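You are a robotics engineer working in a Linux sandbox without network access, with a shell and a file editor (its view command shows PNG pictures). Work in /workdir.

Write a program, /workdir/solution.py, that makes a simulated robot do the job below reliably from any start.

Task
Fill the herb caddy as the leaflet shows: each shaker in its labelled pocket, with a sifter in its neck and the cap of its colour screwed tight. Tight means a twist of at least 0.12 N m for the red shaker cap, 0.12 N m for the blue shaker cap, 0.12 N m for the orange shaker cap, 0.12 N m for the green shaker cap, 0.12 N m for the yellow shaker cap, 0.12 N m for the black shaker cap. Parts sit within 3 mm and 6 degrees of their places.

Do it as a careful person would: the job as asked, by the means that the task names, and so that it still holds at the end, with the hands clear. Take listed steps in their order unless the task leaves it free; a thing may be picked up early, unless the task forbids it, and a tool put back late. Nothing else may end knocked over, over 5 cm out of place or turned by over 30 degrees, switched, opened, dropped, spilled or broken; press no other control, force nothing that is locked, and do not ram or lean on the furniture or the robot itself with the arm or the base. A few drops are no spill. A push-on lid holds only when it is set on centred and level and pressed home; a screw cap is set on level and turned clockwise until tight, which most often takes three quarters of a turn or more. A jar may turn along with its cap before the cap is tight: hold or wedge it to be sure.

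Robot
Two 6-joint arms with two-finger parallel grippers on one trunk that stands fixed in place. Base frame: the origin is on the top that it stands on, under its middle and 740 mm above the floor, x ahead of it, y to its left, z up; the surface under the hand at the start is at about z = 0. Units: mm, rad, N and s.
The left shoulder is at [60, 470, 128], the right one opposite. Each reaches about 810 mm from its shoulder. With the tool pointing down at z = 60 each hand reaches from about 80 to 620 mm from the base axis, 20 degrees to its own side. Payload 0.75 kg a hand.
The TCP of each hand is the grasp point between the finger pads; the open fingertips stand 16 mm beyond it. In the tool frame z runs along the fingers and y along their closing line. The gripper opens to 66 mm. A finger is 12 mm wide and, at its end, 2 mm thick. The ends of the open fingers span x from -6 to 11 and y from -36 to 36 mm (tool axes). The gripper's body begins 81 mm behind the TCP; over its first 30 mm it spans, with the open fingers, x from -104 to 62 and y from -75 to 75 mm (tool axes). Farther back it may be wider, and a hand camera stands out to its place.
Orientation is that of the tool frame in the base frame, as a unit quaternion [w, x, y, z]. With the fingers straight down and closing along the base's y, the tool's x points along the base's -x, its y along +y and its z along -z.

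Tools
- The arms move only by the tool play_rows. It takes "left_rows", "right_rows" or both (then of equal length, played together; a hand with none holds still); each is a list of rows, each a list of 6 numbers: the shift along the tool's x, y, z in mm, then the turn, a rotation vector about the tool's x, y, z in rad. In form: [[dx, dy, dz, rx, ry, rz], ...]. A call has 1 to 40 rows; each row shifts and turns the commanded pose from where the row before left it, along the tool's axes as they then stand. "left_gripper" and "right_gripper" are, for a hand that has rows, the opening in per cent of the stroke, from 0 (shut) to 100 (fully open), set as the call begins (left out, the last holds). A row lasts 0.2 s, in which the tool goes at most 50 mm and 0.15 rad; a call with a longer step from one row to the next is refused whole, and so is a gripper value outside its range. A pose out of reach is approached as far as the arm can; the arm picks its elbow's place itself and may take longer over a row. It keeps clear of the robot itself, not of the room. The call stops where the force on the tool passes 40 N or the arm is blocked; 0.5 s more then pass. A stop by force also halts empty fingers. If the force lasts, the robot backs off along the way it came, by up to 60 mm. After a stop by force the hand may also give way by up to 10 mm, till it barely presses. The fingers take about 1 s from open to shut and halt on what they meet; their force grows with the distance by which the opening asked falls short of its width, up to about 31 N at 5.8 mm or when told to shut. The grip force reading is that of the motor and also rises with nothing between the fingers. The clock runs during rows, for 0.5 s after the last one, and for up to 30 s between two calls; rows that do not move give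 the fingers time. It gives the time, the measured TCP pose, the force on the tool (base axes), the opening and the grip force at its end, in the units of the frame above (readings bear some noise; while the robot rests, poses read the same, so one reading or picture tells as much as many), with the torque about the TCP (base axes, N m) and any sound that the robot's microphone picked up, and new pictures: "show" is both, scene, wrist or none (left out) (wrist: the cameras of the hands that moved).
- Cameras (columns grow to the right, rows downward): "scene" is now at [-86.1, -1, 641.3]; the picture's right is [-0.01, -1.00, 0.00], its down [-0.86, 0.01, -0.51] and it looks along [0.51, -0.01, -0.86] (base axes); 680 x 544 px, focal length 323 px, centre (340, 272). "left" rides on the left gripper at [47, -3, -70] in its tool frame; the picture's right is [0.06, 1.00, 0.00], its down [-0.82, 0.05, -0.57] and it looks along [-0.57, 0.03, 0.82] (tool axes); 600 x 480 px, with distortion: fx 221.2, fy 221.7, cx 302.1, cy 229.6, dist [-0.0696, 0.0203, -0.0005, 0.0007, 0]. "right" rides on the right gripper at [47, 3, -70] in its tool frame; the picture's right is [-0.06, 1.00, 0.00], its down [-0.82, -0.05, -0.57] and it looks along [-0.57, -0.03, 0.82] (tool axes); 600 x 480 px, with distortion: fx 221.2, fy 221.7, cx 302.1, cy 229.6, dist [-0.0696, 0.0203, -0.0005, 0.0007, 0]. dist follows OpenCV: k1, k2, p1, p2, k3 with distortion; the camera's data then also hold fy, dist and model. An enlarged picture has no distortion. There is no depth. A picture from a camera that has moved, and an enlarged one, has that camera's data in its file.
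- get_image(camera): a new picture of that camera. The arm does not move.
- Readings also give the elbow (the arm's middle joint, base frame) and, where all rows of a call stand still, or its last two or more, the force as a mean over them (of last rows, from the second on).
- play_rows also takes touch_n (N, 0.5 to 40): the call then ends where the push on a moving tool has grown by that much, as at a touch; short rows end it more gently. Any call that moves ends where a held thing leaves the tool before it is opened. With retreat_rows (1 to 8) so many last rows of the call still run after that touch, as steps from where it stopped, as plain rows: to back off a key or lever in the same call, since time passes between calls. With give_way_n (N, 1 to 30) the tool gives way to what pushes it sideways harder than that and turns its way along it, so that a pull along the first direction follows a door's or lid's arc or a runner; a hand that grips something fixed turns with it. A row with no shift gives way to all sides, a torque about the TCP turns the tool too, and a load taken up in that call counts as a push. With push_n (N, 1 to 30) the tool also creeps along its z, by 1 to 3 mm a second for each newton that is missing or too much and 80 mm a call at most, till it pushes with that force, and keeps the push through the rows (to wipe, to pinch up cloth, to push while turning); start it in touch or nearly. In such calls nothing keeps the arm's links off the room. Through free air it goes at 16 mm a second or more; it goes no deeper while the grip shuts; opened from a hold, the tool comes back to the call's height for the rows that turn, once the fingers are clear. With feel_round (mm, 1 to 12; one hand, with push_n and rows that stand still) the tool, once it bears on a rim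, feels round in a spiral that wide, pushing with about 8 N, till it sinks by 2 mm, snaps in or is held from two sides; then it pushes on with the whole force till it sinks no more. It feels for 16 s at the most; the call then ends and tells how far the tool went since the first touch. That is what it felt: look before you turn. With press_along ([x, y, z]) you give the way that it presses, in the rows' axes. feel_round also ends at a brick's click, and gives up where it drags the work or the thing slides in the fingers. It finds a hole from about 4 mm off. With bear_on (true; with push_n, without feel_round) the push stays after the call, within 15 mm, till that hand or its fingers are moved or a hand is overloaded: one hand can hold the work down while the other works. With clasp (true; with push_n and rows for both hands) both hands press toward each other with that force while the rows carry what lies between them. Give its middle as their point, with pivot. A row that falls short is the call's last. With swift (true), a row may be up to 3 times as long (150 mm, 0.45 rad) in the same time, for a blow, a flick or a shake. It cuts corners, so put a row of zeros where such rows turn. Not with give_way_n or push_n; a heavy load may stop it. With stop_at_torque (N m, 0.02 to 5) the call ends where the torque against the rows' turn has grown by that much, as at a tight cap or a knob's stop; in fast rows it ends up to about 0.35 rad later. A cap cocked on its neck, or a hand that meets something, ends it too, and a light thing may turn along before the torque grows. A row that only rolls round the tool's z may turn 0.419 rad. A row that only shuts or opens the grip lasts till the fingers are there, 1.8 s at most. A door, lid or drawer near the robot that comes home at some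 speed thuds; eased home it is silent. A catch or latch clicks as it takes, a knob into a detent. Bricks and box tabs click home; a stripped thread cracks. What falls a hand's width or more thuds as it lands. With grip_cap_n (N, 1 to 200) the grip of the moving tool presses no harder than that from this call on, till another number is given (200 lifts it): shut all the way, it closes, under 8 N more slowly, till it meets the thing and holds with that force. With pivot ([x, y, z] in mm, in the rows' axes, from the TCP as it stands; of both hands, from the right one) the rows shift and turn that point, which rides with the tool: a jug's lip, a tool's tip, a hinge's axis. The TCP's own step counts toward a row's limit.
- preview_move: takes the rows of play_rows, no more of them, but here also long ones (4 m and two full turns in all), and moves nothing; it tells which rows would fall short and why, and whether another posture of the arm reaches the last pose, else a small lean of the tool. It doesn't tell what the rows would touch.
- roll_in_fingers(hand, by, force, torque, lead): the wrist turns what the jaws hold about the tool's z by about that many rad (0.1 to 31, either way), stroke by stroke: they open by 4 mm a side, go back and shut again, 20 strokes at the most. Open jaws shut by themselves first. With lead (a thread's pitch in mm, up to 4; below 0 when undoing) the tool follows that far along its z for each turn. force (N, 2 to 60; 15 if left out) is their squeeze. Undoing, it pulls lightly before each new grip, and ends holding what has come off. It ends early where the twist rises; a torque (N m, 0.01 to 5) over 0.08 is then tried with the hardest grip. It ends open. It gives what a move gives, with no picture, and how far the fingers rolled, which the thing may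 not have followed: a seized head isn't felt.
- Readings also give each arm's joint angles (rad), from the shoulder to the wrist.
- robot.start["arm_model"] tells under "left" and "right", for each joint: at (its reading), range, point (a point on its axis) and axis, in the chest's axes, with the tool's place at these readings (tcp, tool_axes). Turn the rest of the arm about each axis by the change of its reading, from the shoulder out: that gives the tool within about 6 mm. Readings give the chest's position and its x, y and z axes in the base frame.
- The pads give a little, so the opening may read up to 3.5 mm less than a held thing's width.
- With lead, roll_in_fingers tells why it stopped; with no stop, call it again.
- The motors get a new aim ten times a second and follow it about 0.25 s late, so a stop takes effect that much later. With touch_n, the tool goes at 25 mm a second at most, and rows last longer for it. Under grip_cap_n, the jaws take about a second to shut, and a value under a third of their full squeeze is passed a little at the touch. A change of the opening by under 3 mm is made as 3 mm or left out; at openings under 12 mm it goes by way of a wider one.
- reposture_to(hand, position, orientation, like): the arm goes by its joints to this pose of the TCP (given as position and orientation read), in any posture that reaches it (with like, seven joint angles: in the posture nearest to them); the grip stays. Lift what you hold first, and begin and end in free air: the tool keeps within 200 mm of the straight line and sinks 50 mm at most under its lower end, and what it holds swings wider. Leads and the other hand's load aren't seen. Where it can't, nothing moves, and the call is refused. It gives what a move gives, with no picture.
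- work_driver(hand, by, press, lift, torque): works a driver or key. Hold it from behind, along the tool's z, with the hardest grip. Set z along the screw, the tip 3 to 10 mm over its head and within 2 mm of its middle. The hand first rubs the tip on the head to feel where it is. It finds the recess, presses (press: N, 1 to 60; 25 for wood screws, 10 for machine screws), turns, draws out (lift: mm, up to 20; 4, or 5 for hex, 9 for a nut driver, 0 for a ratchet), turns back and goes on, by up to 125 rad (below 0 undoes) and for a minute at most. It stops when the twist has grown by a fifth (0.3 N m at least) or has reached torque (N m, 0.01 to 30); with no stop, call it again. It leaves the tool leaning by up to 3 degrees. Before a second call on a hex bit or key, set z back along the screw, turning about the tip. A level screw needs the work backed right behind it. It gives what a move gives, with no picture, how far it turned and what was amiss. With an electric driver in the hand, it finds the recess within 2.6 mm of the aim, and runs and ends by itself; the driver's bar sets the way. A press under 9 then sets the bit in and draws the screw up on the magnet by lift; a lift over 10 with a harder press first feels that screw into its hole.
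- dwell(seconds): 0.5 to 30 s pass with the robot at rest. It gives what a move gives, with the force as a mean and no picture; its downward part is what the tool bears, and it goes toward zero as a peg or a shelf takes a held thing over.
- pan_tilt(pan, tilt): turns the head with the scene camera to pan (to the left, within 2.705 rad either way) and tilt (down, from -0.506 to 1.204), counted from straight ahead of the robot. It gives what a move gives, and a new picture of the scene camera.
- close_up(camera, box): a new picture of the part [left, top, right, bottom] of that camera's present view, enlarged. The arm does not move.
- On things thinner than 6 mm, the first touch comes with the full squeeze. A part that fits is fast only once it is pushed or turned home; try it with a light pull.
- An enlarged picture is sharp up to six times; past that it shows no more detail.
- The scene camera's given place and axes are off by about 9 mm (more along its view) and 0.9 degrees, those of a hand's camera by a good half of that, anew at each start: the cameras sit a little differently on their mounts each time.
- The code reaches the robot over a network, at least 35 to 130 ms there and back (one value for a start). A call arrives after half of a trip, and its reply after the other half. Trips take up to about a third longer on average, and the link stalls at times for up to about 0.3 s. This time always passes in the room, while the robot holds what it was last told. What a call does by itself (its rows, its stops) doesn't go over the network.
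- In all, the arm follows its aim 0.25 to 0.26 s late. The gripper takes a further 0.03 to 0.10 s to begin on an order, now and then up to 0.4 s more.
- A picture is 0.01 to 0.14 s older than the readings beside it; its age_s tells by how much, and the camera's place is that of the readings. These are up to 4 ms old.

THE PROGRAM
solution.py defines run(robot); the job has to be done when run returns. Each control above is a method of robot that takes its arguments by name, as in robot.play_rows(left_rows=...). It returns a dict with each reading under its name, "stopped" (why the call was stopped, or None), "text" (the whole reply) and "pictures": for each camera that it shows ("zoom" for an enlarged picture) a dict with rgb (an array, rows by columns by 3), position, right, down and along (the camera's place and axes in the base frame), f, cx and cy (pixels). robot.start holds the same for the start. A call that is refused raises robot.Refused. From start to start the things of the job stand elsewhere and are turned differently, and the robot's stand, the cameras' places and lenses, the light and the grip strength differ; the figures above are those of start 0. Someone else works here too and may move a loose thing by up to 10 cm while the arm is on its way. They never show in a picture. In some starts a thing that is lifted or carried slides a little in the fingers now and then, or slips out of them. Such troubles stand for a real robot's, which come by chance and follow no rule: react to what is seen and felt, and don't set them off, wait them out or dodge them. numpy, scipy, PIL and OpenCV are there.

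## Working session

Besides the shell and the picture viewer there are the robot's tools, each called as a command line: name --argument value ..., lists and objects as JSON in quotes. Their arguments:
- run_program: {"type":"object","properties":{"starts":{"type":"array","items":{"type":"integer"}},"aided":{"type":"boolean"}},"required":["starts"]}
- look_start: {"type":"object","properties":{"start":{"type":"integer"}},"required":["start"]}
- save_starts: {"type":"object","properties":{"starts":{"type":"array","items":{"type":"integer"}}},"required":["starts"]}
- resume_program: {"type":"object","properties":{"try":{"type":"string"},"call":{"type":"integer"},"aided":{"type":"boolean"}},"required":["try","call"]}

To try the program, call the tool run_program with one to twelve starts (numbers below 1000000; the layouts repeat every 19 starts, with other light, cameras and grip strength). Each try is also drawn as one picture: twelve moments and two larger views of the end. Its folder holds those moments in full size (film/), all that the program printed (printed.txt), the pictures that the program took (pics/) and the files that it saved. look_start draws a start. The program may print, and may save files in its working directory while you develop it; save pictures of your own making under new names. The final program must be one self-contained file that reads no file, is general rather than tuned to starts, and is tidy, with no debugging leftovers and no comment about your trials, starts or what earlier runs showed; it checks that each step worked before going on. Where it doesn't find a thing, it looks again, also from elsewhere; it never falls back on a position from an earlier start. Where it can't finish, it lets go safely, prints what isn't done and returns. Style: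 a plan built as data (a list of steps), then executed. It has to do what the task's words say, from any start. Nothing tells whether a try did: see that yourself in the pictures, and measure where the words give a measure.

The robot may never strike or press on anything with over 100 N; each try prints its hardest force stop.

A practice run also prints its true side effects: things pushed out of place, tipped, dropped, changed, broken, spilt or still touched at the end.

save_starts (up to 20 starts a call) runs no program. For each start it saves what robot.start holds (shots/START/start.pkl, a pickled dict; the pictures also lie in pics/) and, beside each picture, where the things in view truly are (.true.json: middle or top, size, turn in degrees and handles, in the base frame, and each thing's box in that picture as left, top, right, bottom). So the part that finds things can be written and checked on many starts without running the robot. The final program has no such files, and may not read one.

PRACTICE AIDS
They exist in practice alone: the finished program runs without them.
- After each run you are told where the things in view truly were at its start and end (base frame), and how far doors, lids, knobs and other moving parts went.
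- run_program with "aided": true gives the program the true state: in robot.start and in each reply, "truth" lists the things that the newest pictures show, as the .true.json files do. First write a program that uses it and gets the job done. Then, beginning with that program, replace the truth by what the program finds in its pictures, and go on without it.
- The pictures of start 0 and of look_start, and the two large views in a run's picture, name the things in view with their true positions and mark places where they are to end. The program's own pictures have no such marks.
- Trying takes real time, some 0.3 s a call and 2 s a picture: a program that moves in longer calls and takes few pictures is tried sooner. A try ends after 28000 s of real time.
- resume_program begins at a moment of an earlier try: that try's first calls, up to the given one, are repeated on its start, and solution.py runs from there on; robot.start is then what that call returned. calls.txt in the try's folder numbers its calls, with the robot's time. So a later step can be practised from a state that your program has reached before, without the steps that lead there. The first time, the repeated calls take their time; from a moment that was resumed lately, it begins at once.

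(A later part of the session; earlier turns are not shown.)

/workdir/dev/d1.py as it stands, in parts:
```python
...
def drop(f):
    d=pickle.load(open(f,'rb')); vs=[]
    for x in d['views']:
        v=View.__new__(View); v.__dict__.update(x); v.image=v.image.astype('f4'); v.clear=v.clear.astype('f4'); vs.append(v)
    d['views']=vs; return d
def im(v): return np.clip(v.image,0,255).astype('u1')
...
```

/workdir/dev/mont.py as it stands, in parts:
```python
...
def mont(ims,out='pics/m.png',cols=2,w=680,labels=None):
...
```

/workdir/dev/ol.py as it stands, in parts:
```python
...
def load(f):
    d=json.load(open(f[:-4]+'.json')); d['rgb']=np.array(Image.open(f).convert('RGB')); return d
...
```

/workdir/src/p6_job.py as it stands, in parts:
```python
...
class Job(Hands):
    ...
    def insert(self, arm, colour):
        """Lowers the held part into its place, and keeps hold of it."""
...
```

```bash
cd /workdir && cat src/p6_job.py; cat dev/head.py dev/full.py dev/build.sh
```

```text
# ------------------------------------------------------------------ the job

# Each part's way in: how far above its place the last look is taken and the rim is met, and how far
# past its place it is pressed.
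Entry = namedtuple("Entry", "view rim press")
ENTRIES = {"shaker": Entry(40.0, CADDY_TOP - POCKET_FLOOR, 3.0), "sifter": Entry(32.0, SHAKER_TOP - NECK, 4.0),
           "cap": Entry(35.0, SIFTER_TOP, 4.0)}
EASY_REACH, WORKING_REACH, LONGEST_SLIDE = 549.0, 557.0, 42.0
# Twists as the wrist reads them, its own friction included; 0.12 N m is asked for.
FIRM, TIGHT = 0.18, 0.3
# How far the wrist rolls, and how far a tight cap is turned back to square its shaker in the pocket.
WRIST_STOP, POCKET_PLAY = 2.85, 0.125


class Job(Hands):
    """The steps of the plan; each can be called again after a trouble."""

    def __init__(self, robot):
        super().__init__(robot)
        self.slid = np.zeros(3)
        self.turned = {}
        self.tight = set()

    def reach_to(self, places):
        """How far the nearer arm has to reach to each place."""
        return np.min([arm.chain.radius(places) for arm in self.arms], 0)

    def nearer_arm(self, place):
        return min(self.arms, key=lambda arm: arm.chain.radius(place))

    # -- the caddy

    def best_slide(self):
        """The shift over bare table that brings the caddy's open pockets within easy reach."""
        pockets = np.array([self.pocket(colour)[:3, 3] for colour in POCKETS if colour not in self.tight])
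        ring = grid(*[np.linspace(-half - 7, half + 7, 25) for half in CADDY_HALF])
        ring = carried(self.caddy, at_height(np.vstack([ring[0], ring[-1], ring[:, 0], ring[:, -1]]), 0))
        eye = self.overview.camera[:3, 3]

        def cost(shift):
            swept = np.vstack([ring + shift, ring + shift / 2])
            swept = swept[np.minimum(self.caddy_gap(swept), self.caddy_gap(swept + (eye - swept) * CADDY_TOP / eye[2])) > 4]
            blocked = shift.any() and not self.bare(swept).all()
            return 10 * max(self.reach_to(pockets + shift).max() - EASY_REACH, 0) + np.linalg.norm(shift) + 1e4 * blocked

        shifts = at_height(grid(np.arange(-42, 1, 3), np.arange(-42, 43, 3)).reshape(-1, 2), 0)
        return min((shift for shift in shifts if np.linalg.norm(self.slid + shift) <= LONGEST_SLIDE), key=cost)

    def draw_caddy_near(self):
        """Slides the caddy a little, if a pocket is beyond both arms' reach, by a wall or a shaker in it."""
        if all(self.reach_to(self.pocket(colour)[:3, 3]) < WORKING_REACH for colour in POCKETS if colour not in self.tight):
            return
        shift = self.best_slide()
        if np.linalg.norm(shift) < 5:
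            return
        if ("shaker", "red") in self.seated:
            handle = standing((*POCKETS["red"], POCKET_FLOOR + GRASPS["shaker"].height))
        else:
            handle = standing((*np.mean([POCKETS["red"], POCKETS["black"]], 0), CADDY_TOP - 13 + TIP))
        arm = self.use(self.nearer_arm(carried(self.caddy, handle[:3, 3])))
        own = min((0, np.pi), key=lambda own: abs(arm.chain.roll_for(self.caddy[:3, 3], yaw_of(self.caddy) + own)))
        handle = handle @ pointing_down(3 * heading(own), own)
        for height in (SAFE_HEIGHT + 20, handle[2, 3] + 30):
            arm.travel(raised(self.caddy @ handle, height), SAFE_HEIGHT, 56)
            self.check_caddy(arm)
        arm.move(self.caddy @ handle, speed=12)
        arm.grip(0)
        if not 33 < arm.opening < 46:
            raise Trouble("the fingers did not close on the caddy")
        before, tool = self.caddy, arm.tool
        lead = shift
        for _ in range(5):
            arm.move(shifted(tool, lead), speed=5, free=False)
            left = shift - at_height(arm.tool[:3, 3] - tool[:3, 3], 0)
            if left @ shift < 2.5 * np.linalg.norm(shift):
                break
            lead = lead + 0.7 * left
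        self.caddy = shifted(before, at_height(arm.tool[:3, 3] - tool[:3, 3], 0))
        self.slid += at_height(self.caddy[:3, 3] - before[:3, 3], 0)
        self.let_go(arm)
        self.check_caddy(arm)

    # -- bringing a part

    def locate(self, kind, colour):
        """The loose things that can serve as this part; looks again, then from the hands, if there is none."""
        colour = None if kind == "sifter" else colour
        for look in (list, self.survey, lambda: self.search(kind, colour)):
            look()
            things = [thing for thing in self.loose if thing[:2] == (kind, colour)]
            if things:
                return things
        raise Trouble(f"no {kind} is to be found")

    def fetch(self, kind, colour):
        """Takes a part into a hand that reaches its pocket, by way of the table if it lies too far off."""
        self.draw_caddy_near()
        pocket = self.pocket(colour)[:3, 3]
        able = [arm for arm in self.arms if arm.chain.radius(pocket) < WORKING_REACH] or [self.nearer_arm(pocket)]
        holder = next((arm for arm in self.arms if arm.held), None)
        if holder is None:
            things = self.locate(kind, colour)

            def near(arm, thing):
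                place = thing.pose[:3, 3]
                return arm.chain.radius(place) < PICKING_REACH or arm is self.nearer_arm(place)

            def supply(arm):
                return sum(near(arm, thing) for thing in things)

            arm = max(able, key=supply)
            thing = min(things, key=lambda thing: (not near(arm, thing), apart(thing.pose[:3, 3], pocket)))
            holder = arm if near(arm, thing) else self.nearer_arm(thing.pose[:3, 3])
            self.pick(holder, thing)
        if holder in able:
            return self.use(holder)
        self.pick(able[0], self.set_down(holder, self.arms))
        return able[0]

    # -- putting it in

    def place_of(self, kind, colour):
        if kind == "shaker":
            return self.pocket(colour)
        return standing(carried(self.caddy @ self.seated["shaker", colour], NECK * UP))

    def check_shaker(self, arm, colour):
        """Measures where a shaker stands in its pocket, if enough of it shows."""
        shaker = self.caddy @ self.seated["shaker", colour]
        view = self.towards(arm, arm.look(carried(shaker, 1.2 * body_of("shaker"))), shaker[:3, 3])
        fit = find_near(view, "shaker", colour, shaker, 2, IN_POCKET)
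        if fit is not None:
            seat = inverse(self.caddy) @ fit.pose
            self.seated["shaker", colour] = standing(at_height(seat[:3, 3], POCKET_FLOOR), yaw_of(seat))

    def insert(self, arm, colour):
        """Lowers the held part into its place, and keeps hold of it."""
        kind = arm.held.kind
        place = self.place_of(kind, colour)
        yaw = self.carry(arm, place, ENTRIES[kind].view, place[:3, 3] - self.caddy[:3, 3])
        for attempt in range(4):
            self.check_caddy(arm)
            if kind != "shaker":
                self.check_shaker(arm, colour)
            self.check_held(arm)
            place = self.place_of(kind, colour)
            if self.lower(arm, place, self.wind_up(arm) if kind == "cap" else yaw, feel=attempt > 0):
                self.seated[kind, colour] = inverse(self.caddy) @ standing(place[:3, 3], yaw_of(arm.tool @ arm.held.pose))
                return
            arm.relax()
            arm.move(raised(arm.tool, self.holding(arm, place, yaw, ENTRIES[kind].view)[2, 3]), speed=10, free=False)
            arm.move(self.holding(arm, place, yaw, ENTRIES[kind].view))
        raise Trouble(f"the {kind} does not go in")

    def lower(self, arm, place, yaw, feel):
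        """Centres the held part over the rim and lets it in, if need be by feeling round; True if it is home."""
        entry, foot = ENTRIES[arm.held.kind], arm.held.pose[:3, 3]

        def below(height):
            here = (arm.tool @ arm.held.pose)[:3, 3]
            return here[2] < place[2, 3] + height and apart(here, place[:3, 3]) < 4

        hover = self.holding(arm, place, yaw, entry.rim + 4)
        arm.move(hover, speed=10)
        arm.settle(hover, foot, level=0.6)
        arm.settle(self.holding(arm, place, yaw, entry.rim - 7), foot, tries=1, free=False)
        if feel and not below(entry.rim - 3):
            arm.let_feel(arm.rows([STILL] * 3, push_n=10, feel_round=3))
            arm.relax()
        if not below(entry.rim - 3):
            return False
        arm.move(self.holding(arm, place, yaw, -entry.press), speed=6, free=False)
        if arm.held.kind != "shaker":
            self.check_held(arm)
        return below(3.5)

    def confirm(self, arm, kind, colour):
        """Looks whether a part that has been let go sits in its place."""
        self.check_caddy(arm)
        place = self.caddy @ self.seated[kind, colour]
        seen = self.sight(arm, Thing(kind, colour, place), 10, STANDING if kind == "shaker" else LYING).pose
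        if apart(seen[:3, 3], place[:3, 3]) > 4 or seen[2, 3] > place[2, 3] + 3.5:
            raise Trouble(f"the {kind} does not sit in its place")
        return seen

    def put_in(self, kind, colour):
        if (kind, colour) not in self.seated:
            arm = self.fetch(kind, colour)
            self.insert(arm, colour)
            self.let_go(arm)
        else:
            arm = self.hover_over(colour)
        self.confirm(arm, kind, colour)

    def hover_over(self, colour):
        pocket = self.pocket(colour)[:3, 3]
        arm = self.use(self.nearer_arm(pocket))
        roll = np.clip(arm.chain.roll_for(pocket, bearing(pocket - self.caddy[:3, 3])), -FULL_ROLL, FULL_ROLL)
        yaw = bearing(pocket - arm.chain.shoulder) + roll
        arm.travel(pointing_down(at_height(pocket, SAFE_HEIGHT), yaw), SAFE_HEIGHT, STROKE)
        return arm

    # -- screwing a cap

    def wind_up(self, arm):
        """Rolls the free hand back as far as it goes; gives its heading."""
        arm.roll(-FULL_ROLL - arm.wrist, 0.35)
        return yaw_of(arm.tool)

    def nip_up(self, arm):
        """Turns on in small steps, reading the twist at rest; True once it is well over what is asked."""
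        firm = 0
        for step in range(16):
            if arm.wrist > WRIST_STOP + 0.06 or step > 5 and not firm:
                break
            arm.roll(0.025, 0.025)
            firm += arm.twist > FIRM
            if firm >= (2 if arm.twist > TIGHT else 8):
                return True
        return False

    def twist(self, arm, colour):
        """Turns a gripped cap until it is tight or the wrist can go no farther, and lets go of it."""
        start = arm.wrist
        for _ in range(5):
            if arm.wrist > WRIST_STOP - 0.05 or not fingers_on(arm, "cap"):
                break
            arm.roll(min(3.8, WRIST_STOP - arm.wrist), 0.1, THREAD_PITCH, stop_at_torque=0.1)
            if (arm.reply["stopped"] or arm.twist > FIRM) and self.nip_up(arm):
                self.tight.add(colour)
                arm.roll(-POCKET_PLAY, 0.05)
                break
        self.turned[colour] = self.turned.get(colour, 0) + arm.wrist - start
        self.let_go(arm)

    def screw_on(self, colour):
        if ("cap", colour) not in self.seated:
            arm = self.fetch("cap", colour)
            self.insert(arm, colour)
            arm.held = None
            self.twist(arm, colour)
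        else:
            arm = self.hover_over(colour)
        for _ in range(4):
            seen = self.confirm(arm, "cap", colour)
            if colour in self.tight:
                return
            self.close_on(arm, Thing("cap", colour, standing(seen[:3, 3])), self.wind_up(arm))
            self.twist(arm, colour)
        raise Trouble("the cap does not get tight")

    # -- troubles and the end

    def recover(self):
        """Frees the hands of all but a thing that is still held, and looks at everything anew."""
        for arm in self.arms:
            if arm.held and fingers_on(arm, arm.held.kind):
                arm.move(raised(arm.tool, SAFE_HEIGHT - TIP + arm.held.pose[2, 3]), speed=20, free=False)
            else:
                self.let_go(arm)
        self.survey()

    def finish(self):
        """Leaves both hands empty and clear of the work."""
        for arm in self.arms:
            if arm.held:
                self.set_down(arm, [arm])
            self.park(arm)


ORDER = ("orange", "red", "green", "blue", "black", "yellow")
Step = namedtuple("Step", "words action arguments")
PLAN = ([Step("find the caddy and its parts", Job.survey, ())]
        + [Step(f"calibrate the {side} arm", Job.calibrate, (side,)) for side in ("right", "left")]
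        + [Step(f"stand the {colour} shaker in its pocket", Job.put_in, ("shaker", colour)) for colour in ORDER]
        + [Step(f"put a sifter in the {colour} shaker", Job.put_in, ("sifter", colour)) for colour in ORDER]
        + [Step(f"screw the {colour} cap tight", Job.screw_on, (colour,)) for colour in ORDER]
        + [Step("clear the hands", Job.finish, ())])
ATTEMPTS = 5


def carry_out(job, step):
    """Tries a step, again after each trouble; True once it has worked."""
    for attempt in range(ATTEMPTS):
        try:
            if attempt:
                job.recover()
            step.action(job, *step.arguments)
            return True
        except (Trouble, job.robot.Refused) as trouble:
            print(f"{step.words}: {trouble}")
    return False


def run(robot):
    job = Job(robot)
    for number, step in enumerate(PLAN):
        if not carry_out(job, step):
            carry_out(job, PLAN[-1])
            print("Not done: " + "; ".join(step.words for step in PLAN[number:-1]))
            return
    print("The caddy is filled.")
# ---- dev only
import sys, pickle, time as _time
np.set_printoptions(precision=1, suppress=True, linewidth=200)
class Rec:
    def __init__(s, robot):
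        s._r=robot; s.start=robot.start; s.Refused=robot.Refused; s.n=0; s.truth=robot.start.get('truth'); s.t=0; s.log=open('moves.txt','w',buffering=1); s.jl=open('joints.pkl','wb')
    def __getattr__(s,name):
        f=getattr(s._r,name)
        def g(**k):
            if s.n>1800: raise SystemExit('call cap')
            r=f(**k); s.n+=1
            if name in('get_image','close_up') and k['camera']!='scene' and s.n<40:
                print('keys',[a for a in r if 'joint' in a],file=s.log)
            if r.get('truth'):
                s.truth=r['truth']
            s.t=r.get('time',s.t)
            side=k.get('hand') or ('left' if 'left_rows' in k else 'right' if 'right_rows' in k else None)
            if side:
                rows=k.get(side+'_rows',[]); o={a:b for a,b in k.items() if not a.endswith('_rows') and a not in('hand','position','orientation','like')}
                snd=[(a,b) for a,b in r.items() if 'sound' in a or 'heard' in a]
                print(s.n,s.t,name[:4],side,len(rows),o,r[side+'_position'],'q7',r[side+'_joint angles'][6],'F',r[side+'_wrist_force'],'Mz',r[side+'_moment'][2],'op',r[side+'_opening'],r[side+'_grasp_force'],r['stopped'] or '',snd or '',file=s.log)
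                if 'feel_round' in k: print('    FEEL',s.n,[l for l in r['text'].split('\n') if 'touch' in l or 'felt' in l][:1])
                if r['stopped'] and 'stop_at_torque' not in k or snd: print('    !!',s.n,r['stopped'],snd)
            return r
        return g
def tr(robot,name): return [t for t in (robot.truth or []) if name in t['name']]
def deg(a): return np.round(np.degrees(a),2)
def ps(T): return '%s y%.1f t%.1f'%(T[:3,3],np.degrees(yaw_of(T)),np.degrees(tilt_of(T)))
def err(a,T): return np.round(way_between(T,a.tool)*[1,1,1,57.3,57.3,57.3],1)
def dump_state(b,name,step=None):
    robot=ROBOT
    d={k:v for k,v in b.__dict__.items() if k not in('robot','arms','loose','overview')}
    d=dict(own=d,step=step,call=robot.n+robot.base,start={k:v for k,v in robot.start0.items() if k!='truth'},loose=[tuple(t) for t in b.loose],overview=b.overview and {**b.overview.__dict__,'maps':{},'image':b.overview.image.astype('f2')},
           arms=[dict(errors=a.chain.errors,aim=a.aim,lag=a.lag,lost=a.lost,held=a.held and tuple(a.held),gains=a.gains,joints=a.joints,opening=a.opening) for a in b.arms])
    pickle.dump(d,open(name+'.pkl','wb'))
def load_state(robot,path):
    d=pickle.load(open(path,'rb')); robot.start=robot.start0=d['start']; b=Job(robot); robot.base=d.get('call',0)
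    b.__dict__.update(d.get('own') or {k:d[k] for k in('levelling','caddy','seated')}); b.loose=[Thing(*t) for t in d['loose']]
    b.overview=View.__new__(View); b.overview.__dict__.update(d['overview']); b.overview.image=b.overview.image.astype('f4')
    for a,x in zip(b.arms,d['arms']):
        a.chain.errors=x.pop('errors'); h=x.pop('held'); a.__dict__.update(x); a.held=h and Thing(*h)
    return b,d.get('step')
def _save_fit(view,kind,colour,guess,within,doubt,f):
    pickle.dump(dict(kind=kind,colour=colour,guess=guess,within=within,doubt=doubt,fit=f and tuple(f),view={**view.__dict__,'maps':{},'image':view.image.clip(0,255).astype('u1'),'clear':view.clear.astype('u1')}),open('fit_%04d_%s.pkl'%(ROBOT.n,kind),'wb'))
def _wrap():
    global find_near
    inner=find_near
    def find_near(view,kind,colour,guess,within,doubt):
        f=inner(view,kind,colour,guess,within,doubt)
        if kind!='caddy' or f is None:
            print('      see',kind,colour,'w%d'%within,'NONE' if f is None else '%s s%.2f n%d'%(way_between(guess,f.pose)*[1,1,1,57.3,57.3,57.3],f.seen,f.count),'#%d'%ROBOT.n)
            if f is None or f.seen<.62 or np.linalg.norm(way_between(guess,f.pose)[:3])>(3 if within<10 else 12): _save_fit(view,kind,colour,guess,within,doubt,f)
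        return f
    def trace_(cls,name,after=None):
        fn=getattr(cls,name)
        def w(self,*a,**k):
            n=ROBOT.n; old=copy.copy(self.__dict__); r=fn(self,*a,**k)
            print('   ',name,after(self,old,r,*a) if after else '','#%d-%d'%(n,ROBOT.n)); return r
        setattr(cls,name,w)
    trace_(Bench,'check_caddy',lambda s,o,r,a:way_between(o['caddy'],s.caddy)[[0,1,2,5]]*[1,1,1,57.3])
    trace_(Bench,'seek_caddy',lambda s,o,r,a:ps(s.caddy))
    trace_(Bench,'check_held',lambda s,o,r,a:ps(a.held.pose))
    trace_(Bench,'search')
    trace_(Hands,'pick',lambda s,o,r,a,t:(a.side,t.kind,t.colour,ps(t.pose),a.opening))
    trace_(Hands,'set_down',lambda s,o,r,*a:ps(r.pose))
    trace_(Job,'best_slide',lambda s,o,r:(r,s.reach_to(np.array([s.pocket(c)[:3,3] for c in POCKETS])).max(),s.reach_to(np.array([s.pocket(c)[:3,3]+r for c in POCKETS])).max()))
    trace_(Job,'lower',lambda s,o,r,a,p,y:(r,str(way_between(p,a.tool@a.held.pose)[:5]*[1,1,1,57,57]),'r%.0f'%a.chain.radius(p[:3,3])))
    trace_(Job,'twist',lambda s,o,r,a,c:('TIGHT' if c in s.tight else 'loose','%.2f'%s.turned.get(c,0)))
    trace_(Job,'confirm',lambda s,o,r,a,k,c:ps(inverse(s.pocket(c))@r))
_wrap()
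def _wrap2():
    inner=Arm.rows
    def rows(self,rows,opening=None,**o):
        before=self.joints.copy(); r=inner(self,rows,opening,**o); s=self.side
        pickle.dump(dict(n=ROBOT.n,side=s,aim=self.aim.copy(),before=before,joints=self.joints.copy(),lag=self.lag.copy(),lost=self.lost,held=self.held and self.held.kind,rows=len(rows),o=o,stopped=r['stopped'],
            F=r[s+'_wrist_force'],M=r[s+'_moment'],J=self.chain.forward(self.joints)[1],T=self.chain.forward(self.joints)[0],raw=np.array(r[s+'_joint angles'])[JOINTS],read=read_pose(r,s),Traw=self.chain.forward(np.array(r[s+'_joint angles'])[JOINTS])[0],elbow=r[s+'_elbow']),ROBOT.jl); ROBOT.jl.flush()
        return r
    Arm.rows=rows
_wrap2()
def begin(robot):
    global ROBOT
    ROBOT=Rec(robot); ROBOT.start0=ROBOT.start; ROBOT.base=0; sys.stdout=open('out.txt','w',buffering=1); return ROBOT
def go(job,first=0,last=99):
    t0=_time.time()
    for i,step in list(enumerate(PLAN))[first:last]:
        print('STEP',i,step.words,'call',ROBOT.n+ROBOT.base,'t',ROBOT.t,'real %.0f'%(_time.time()-t0))
        if i: dump_state(job,'state_%02d'%i,i)
        if not carry_out(job,step):
            print('FAILED',step.words); carry_out(job,PLAN[-1]); return
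        if i==0: print('  caddy',ps(job.caddy),'loose',len(job.loose))
    dump_state(job,'state_end',i+1); print('DONE call',ROBOT.n+ROBOT.base,'t',ROBOT.t,'real %.0f'%(_time.time()-t0))
def run(robot):
    robot=begin(robot); go(Job(robot))
#!/bin/bash
cd /workdir
python3 - "$@" <<'P'
import sys,glob
parts=[open(f).read().strip('\n') for f in sorted(glob.glob('src/p*.py'))]
if len(sys.argv)>1: parts+=[open('dev/head.py').read()]+[open(f).read() for f in sys.argv[1:]]
open('solution.py','w').write('\n\n\n'.join(parts)+'\n')
P
python3 -m py_compile solution.py && wc -l solution.py
```

```bash
cd /workdir && ls runs | tail -30; ls runs/026_start3 | head -40; tail -25 runs/026_start3/out.txt; cat dev/ol.py dev/mont.py dev/e12.py
```

```text
022_start12
022_start3
022_start6
022_start9
023_start3
023_start6
024_start0
024_start4
024_start6
024_start9
025_start0
025_start1
025_start2
025_start3
025_start4
025_start5
026_start0
026_start12
026_start3
026_start4
026_start9
027_start9
028_start9
029_start9
030_start0
030_start1
030_start10
030_start5
030_start7
030_start8
calls.txt
film
film.png
fit_0044_shaker.pkl
fit_0122_shaker.pkl
fit_0131_shaker.pkl
fit_0140_shaker.pkl
joints.pkl
moves.txt
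out.txt
pics
printed.txt
solution.py
state_01.pkl
state_02.pkl
state_03.pkl
state_04.pkl
state_05.pkl
state_06.pkl
state_07.pkl
      see shaker blue w20 [ 2.  -0.7  3.3 -0.   0.   0.6] s0.56 n60 #122
      see shaker blue w8 [-0.5  0.2 -0.5 -0.   0.3 -0.9] s0.85 n93 #124
    pick ('left', 'shaker', 'blue', '[453.2 147.8   3.4] y7.6 t0.1', 41.2) #119-127
    check_caddy [0.8 0.6 0.3 0. ] #129-130
      see shaker blue w8 [ 1.2 -0.6 -4.6 -0.5 -0.3  0.1] s0.85 n64 #131
    check_held [ 3.2 -1.4 63.1] y179.7 t0.8 #130-131
    lower (np.True_, '[ 0.9  0.1 -0.3  0.   0. ]', 'r551') #131-135
    check_caddy [-0.1  0.1  0.2  0. ] #138-139
      see shaker blue w10 [-1.3  0.1 -1.8  0.1  0.1  0.8] s0.55 n60 #140
    confirm [ 1.2  0.4 -1.8] y90.9 t0.1 #138-140
STEP 7 stand the black shaker in its pocket call 140 t 231.2 real 215
      see shaker black w20 [-1.7 -0.9  0.3  0.1  0.   0.9] s0.77 n86 #143
      see shaker black w8 [-0.1 -0.1  0.5  0.2  0.  -1.2] s0.86 n95 #145
    pick ('right', 'shaker', 'black', '[ 450.4 -365.8    2.6] y2.3 t0.1', 41.2) #140-148
    !! 149 stopped in row 11 (right hand): the held thing left the tool; the commanded pose is now the measured one []
stand the black shaker in its pocket: the right arm was stopped: stopped in row 11 (right hand): the held thing left the tool; the commanded pose is now the measured one
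    search  #164-185
stand the black shaker in its pocket: no shaker is to be found
    search  #200-221
stand the black shaker in its pocket: no shaker is to be found
    search  #236-257
stand the black shaker in its pocket: no shaker is to be found
    search  #272-293
stand the black shaker in its pocket: no shaker is to be found
FAILED stand the black shaker in its pocket
import sys,glob,json,pickle,time; sys.path.insert(0,'/workdir/dev')
from PIL import Image
from mont import mont
import os
for f in sorted(glob.glob('/workdir/src/p*.py')): exec(compile(open(f).read(),f,'exec'))
np.set_printoptions(precision=2, suppress=True, linewidth=170)
def load(f):
    d=json.load(open(f[:-4]+'.json')); d['rgb']=np.array(Image.open(f).convert('RGB')); return d
def overlay(view,items,zoom=1,crop=None,reach=1.0):
    im=np.clip(view.image*(0.6+0.4*view.clear[...,None]),0,255).astype('u1')
    o=np.zeros(2)
    if crop is not None:
        pts=np.vstack([view.pixels(carried(T,body_of(k))) for k,c,T in items]); m=(pts.min(0)+pts.max(0))/2; h=max(np.ptp(pts[:,0])/2,np.ptp(pts[:,1])/1.6)*crop
        o=m-[h,h*.8]; zoom=340/h
        im=cv2.warpAffine(im,np.array([[zoom,0,-o[0]*zoom],[0,zoom,-o[1]*zoom]]),(680,544),flags=cv2.INTER_CUBIC)
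    for k,c,T in items:
        for e in KINDS[k].outline(carried(inverse(T),view.camera[:3,3]),c):
            if not len(e.points): continue
            tg,n,found,vis,sc=trace(view,T,e,reach); here=view.pixels(carried(T,e.points))
            for a,b,f,v in zip(here,tg,found,vis):
                good=f and np.linalg.norm(a-b)<max(.9,.45*sc[0])
                cv2.circle(im,tuple(np.round((a-o)*zoom).astype(int).tolist()),2 if crop else 1,(0,255,255) if good else (255,0,255) if v else (90,90,255),-1)
    return im
def views(f):
    L=pickle.load(open(f,'rb'))
    for d in L:
        v=View.__new__(View); v.__dict__.update(d['view']); v.image=v.image.astype('f4'); v.clear=v.clear.astype('f4'); d['view']=v
    return L
import sys, numpy as np
from PIL import Image, ImageDraw
def mont(ims,out='pics/m.png',cols=2,w=680,labels=None):
    T=[]
    for i,im in enumerate(ims):
        if isinstance(im,str): im=Image.open(im).convert('RGB')
        elif isinstance(im,np.ndarray): im=Image.fromarray(np.clip(im,0,255).astype('u1'))
        im=im.resize((w,int(w*.8)),Image.LANCZOS)
        if labels: ImageDraw.Draw(im).text((4,4),str(labels[i]),fill=(255,0,255))
        T.append(np.array(im))
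    while len(T)%cols: T.append(T[0]*0)
    Image.fromarray(np.vstack([np.hstack(T[i:i+cols]) for i in range(0,len(T),cols)])).save(out)
if __name__=='__main__':
    mont(sys.argv[3:],cols=int(sys.argv[1]),w=int(sys.argv[2]),labels=[f.split('/')[-1] for f in sys.argv[3:]])
def keep(name,views,extra):
    pickle.dump(dict(views=[{**v.__dict__,'maps':{},'image':v.image.astype('f2'),'clear':v.clear.astype('u1')} for v in views],**extra),open(name+'.pkl','wb'))
def run(robot):
    robot=begin(robot); job=Job(robot); go(job,0,3)
    seed=int(abs(job.caddy[0,3]*100))%100000; rng=np.random.default_rng(seed)
    jars=[t for t in job.loose if t.kind=='shaker']; caps=[t for t in job.loose if t.kind=='cap']; sif=[t for t in job.loose if t.kind=='sifter' and job.reach_to(t.pose[:3,3])>200]
    todo=[jars[i] for i in rng.permutation(len(jars))[:4]]+[caps[i] for i in rng.permutation(len(caps))[:3]]+[sif[i] for i in rng.permutation(len(sif))[:3]]
    used=[]
    for th in todo:
        arm=job.nearer_arm(th.pose[:3,3])
        try:
            job.pick(arm,th)
            for k in range(400):
                p=np.array([rng.uniform(130,430),rng.uniform(-20,330)*arm.mirror[1],0])
                if 260<arm.chain.radius(p)<480 and all(apart(p,u)>85 for u in used) and all(apart(p,t.pose[:3,3])>55 for t in job.loose): break
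            used.append(p); on=job.caddy_gap(p)<25
            az=bearing(p-arm.chain.shoulder); tilt=(rng.uniform(.45,.7) if th.kind=='shaker' else rng.uniform(.9,1.3))*rng.choice([-1,1])
            z=(125 if th.kind=='shaker' else 110)+25*on
            T=arm.chain.from_polar([az,arm.chain.radius(p),z,tilt,0,rng.uniform(-2,2)])
            arm.move(raised(arm.tool,170)); arm.move(raised(T,190),T); arm.held=None; arm.grip(66); arm.move(raised(T,190)); arm.move(pointing_down(at_height(p,190),az))
            print('dropped',th.kind,th.colour,p,on,'tilt',tilt)
        except Trouble as t:
            print('trouble',t); job.let_go(arm)
    for a in job.arms: job.park(a)
    truth={}
    def collect():
        for t in robot.truth or []: truth[t['name'],tuple(t['centre'])]=t
    views=[job.scene()]; collect()
    for z in ZONES: views.append(job.scene(z)); collect()
    odd=[t for t in truth.values() if ('shaker' in t['name'] or 'sifter' in t['name']) and t['tilt']>8]
    for t in truth.values():
        if 'shaker' in t['name'] or 'sifter' in t['name']: print({k:v for k,v in t.items() if k not in('box',)})
    start=[t for t in robot.start0['truth'] if 'caddy' in t['name']][0]
    keep('drop_scene',views,dict(truth=list(truth.values()),caddy=job.caddy,true_caddy=start))
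    W=job.caddy@inverse(standing((*start['centre'][:2],0),np.radians(start['yaw'])))
    for i,t in enumerate(odd):
        p=carried(W,t['centre']); arm=job.use(job.nearer_arm(p)); vs=[]
        if not 170<arm.chain.radius(p)<600: continue
        try:
            for dist,roll in((200,0),(150,rng.choice([-1.5,1.5]))):
                arm.travel(raised(arm.chain.looking_at(p,dist,roll),p[2]+60),160,60); vs.append(arm.look()); vs.append(arm.look(p+55*np.vstack([np.eye(3),-np.eye(3)])*[1,1,.5]))
        except Trouble as e: print(e)
        keep('drop_%02d'%i,vs,dict(truth=t,place=p))
```

```bash
cd /workdir && cat dev/d1.py dev/d2.py; tail -8 runs/026_start3/printed.txt; python3 - <<'P'
import sys; sys.path.insert(0,'dev')
import glob,pickle
for f in sorted(glob.glob('runs/030_start*/drop_[0-9]*.pkl')):
    d=pickle.load(open(f,'rb')); t=d['truth']
    if 'cap' in t['name'] or 'sifter' in t['name']: continue
    print(f[9:],len(d['views']),{k:v for k,v in t.items() if k not in('box',)})
P
```

```text
from ol import *
def drop(f):
    d=pickle.load(open(f,'rb')); vs=[]
    for x in d['views']:
        v=View.__new__(View); v.__dict__.update(x); v.image=v.image.astype('f4'); v.clear=v.clear.astype('f4'); vs.append(v)
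    d['views']=vs; return d
def im(v): return np.clip(v.image,0,255).astype('u1')
if __name__=='__main__':
    ims=[];lab=[]
    for f in sorted(glob.glob('runs/030_*/drop_[0-9]*.pkl')):
        d=drop(f); t=d['truth']; print(f[9:],t['name'],t['centre'],'yaw',t['yaw'],'tilt',t['tilt'],t['foot_top_z'],len(d['views']))
        if sys.argv[1] in t['name'][-len(sys.argv[1]):] and len(d['views'])>1: ims.append(im(d['views'][1])); lab.append(f[9:-4]+' %d'%t['tilt'])
    mont(ims,cols=6 if len(ims)>12 else 4,w=330 if len(ims)>12 else 480,labels=lab)
from d1 import *
ims=[];lab=[]
for f in sorted(glob.glob('runs/030_*/drop_[0-9]*.pkl')):
    d=drop(f); t=d['truth']
    if not t['name'].endswith('shaker'):
        for k in (1,3):
            v=d['views'][k]; I=im(v); ims.append(I[60:-60,100:-100]); lab.append(f[9:-4]+' %d'%t['tilt'])
mont(ims,cols=6,w=330,labels=lab)
start0/drop_00.pkl 4 {'name': 'garlic shaker', 'centre': [88.0, 111.0, 21.0], 'size': [42.0, 42.0, 74.0], 'yaw': -160.0, 'tilt': 90, 'foot_top_z': [0.0, 42.0]}
start0/drop_01.pkl 4 {'name': 'oregano shaker', 'centre': [181.0, 140.0, 21.0], 'size': [42.0, 42.0, 74.0], 'yaw': -87.0, 'tilt': 90, 'foot_top_z': [0.0, 42.0]}
start1/drop_00.pkl 4 {'name': 'garlic shaker', 'centre': [366.0, 189.0, 31.0], 'size': [42.0, 42.0, 74.0], 'yaw': -172.0, 'tilt': 73, 'foot_top_z': [-1.0, 63.0]}
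start1/drop_01.pkl 4 {'name': 'oregano shaker', 'centre': [320.0, 218.0, 45.0], 'size': [42.0, 42.0, 74.0], 'yaw': -104.0, 'tilt': 13, 'foot_top_z': [3.0, 86.0]}
start1/drop_02.pkl 4 {'name': 'chilli shaker', 'centre': [254.0, -197.0, 25.0], 'size': [42.0, 42.0, 74.0], 'yaw': 177.0, 'tilt': 90, 'foot_top_z': [4.0, 46.0]}
start1/drop_03.pkl 4 {'name': 'seasoning shaker', 'centre': [227.0, 34.0, 21.0], 'size': [42.0, 42.0, 74.0], 'yaw': 157.0, 'tilt': 90, 'foot_top_z': [0.0, 42.0]}
start10/drop_00.pkl 4 {'name': 'garlic shaker', 'centre': [344.0, 241.0, 25.0], 'size': [42.0, 42.0, 74.0], 'yaw': 166.0, 'tilt': 90, 'foot_top_z': [4.0, 46.0]}
start10/drop_01.pkl 4 {'name': 'oregano shaker', 'centre': [173.0, 299.0, 26.0], 'size': [42.0, 42.0, 74.0], 'yaw': -163.0, 'tilt': 97, 'foot_top_z': [-4.0, 55.0]}
start10/drop_02.pkl 4 {'name': 'chilli shaker', 'centre': [240.0, -153.0, 28.0], 'size': [42.0, 42.0, 74.0], 'yaw': 91.0, 'tilt': 96, 'foot_top_z': [1.0, 55.0]}
start5/drop_00.pkl 4 {'name': 'garlic shaker', 'centre': [83.0, 160.0, 21.0], 'size': [42.0, 42.0, 74.0], 'yaw': -148.0, 'tilt': 90, 'foot_top_z': [0.0, 42.0]}
start5/drop_01.pkl 4 {'name': 'salt shaker', 'centre': [78.0, 243.0, 21.0], 'size': [42.0, 42.0, 74.0], 'yaw': 179.0, 'tilt': 90, 'foot_top_z': [0.0, 42.0]}
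start5/drop_02.pkl 4 {'name': 'pepper shaker', 'centre': [305.0, -162.0, 28.0], 'size': [42.0, 42.0, 74.0], 'yaw': 0.0, 'tilt': 99, 'foot_top_z': [2.0, 54.0]}
start5/drop_04.pkl 4 {'name': 'seasoning shaker', 'centre': [67.0, -223.0, 21.0], 'size': [42.0, 42.0, 74.0], 'yaw': -132.0, 'tilt': 90, 'foot_top_z': [0.0, 42.0]}
start7/drop_00.pkl 4 {'name': 'garlic shaker', 'centre': [447.0, 142.0, 21.0], 'size': [42.0, 42.0, 74.0], 'yaw': 81.0, 'tilt': 90, 'foot_top_z': [0.0, 42.0]}
start7/drop_01.pkl 4 {'name': 'oregano shaker', 'centre': [196.0, -108.0, 25.0], 'size': [42.0, 42.0, 74.0], 'yaw': -74.0, 'tilt': 90, 'foot_top_z': [-2.0, 52.0]}
start7/drop_03.pkl 4 {'name': 'pepper shaker', 'centre': [233.0, -333.0, 25.0], 'size': [42.0, 42.0, 74.0], 'yaw': 135.0, 'tilt': 90, 'foot_top_z': [4.0, 46.0]}
start7/drop_04.pkl 4 {'name': 'seasoning shaker', 'centre': [347.0, -94.0, 39.0], 'size': [42.0, 42.0, 74.0], 'yaw': -79.0, 'tilt': 65, 'foot_top_z': [-2.0, 80.0]}
start8/drop_00.pkl 4 {'name': 'salt shaker', 'centre': [428.0, 136.0, 21.0], 'size': [42.0, 42.0, 74.0], 'yaw': 18.0, 'tilt': 90, 'foot_top_z': [0.0, 42.0]}
start8/drop_02.pkl 4 {'name': 'pepper shaker', 'centre': [-13.0, -96.0, 21.0], 'size': [42.0, 42.0, 74.0], 'yaw': -58.0, 'tilt': 90, 'foot_top_z': [0.0, 42.0]}
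start8/drop_04.pkl 4 {'name': 'seasoning shaker', 'centre': [309.0, -180.0, 25.0], 'size': [42.0, 42.0, 74.0], 'yaw': 6.0, 'tilt': 90, 'foot_top_z': [4.0, 46.0]}
```

```bash
cd /workdir && python3 - <<'P'
import sys; sys.path.insert(0,'dev')
from d1 import *
ims=[];lab=[]
for f in sorted(glob.glob('runs/030_*/drop_[0-9]*.pkl')):
    d=drop(f); t=d['truth']
    if t['name'].endswith('shaker'):
        ims.append(im(d['views'][1])); lab.append(f[9:-4]+' %d'%t['tilt'])
mont(ims,cols=6,w=300,labels=lab)
P
cat runs/026_start3/printed.txt | tail; ls runs/026_start3/pics | tail -3
```

```text
325_left.png
327_left.json
327_left.png
```

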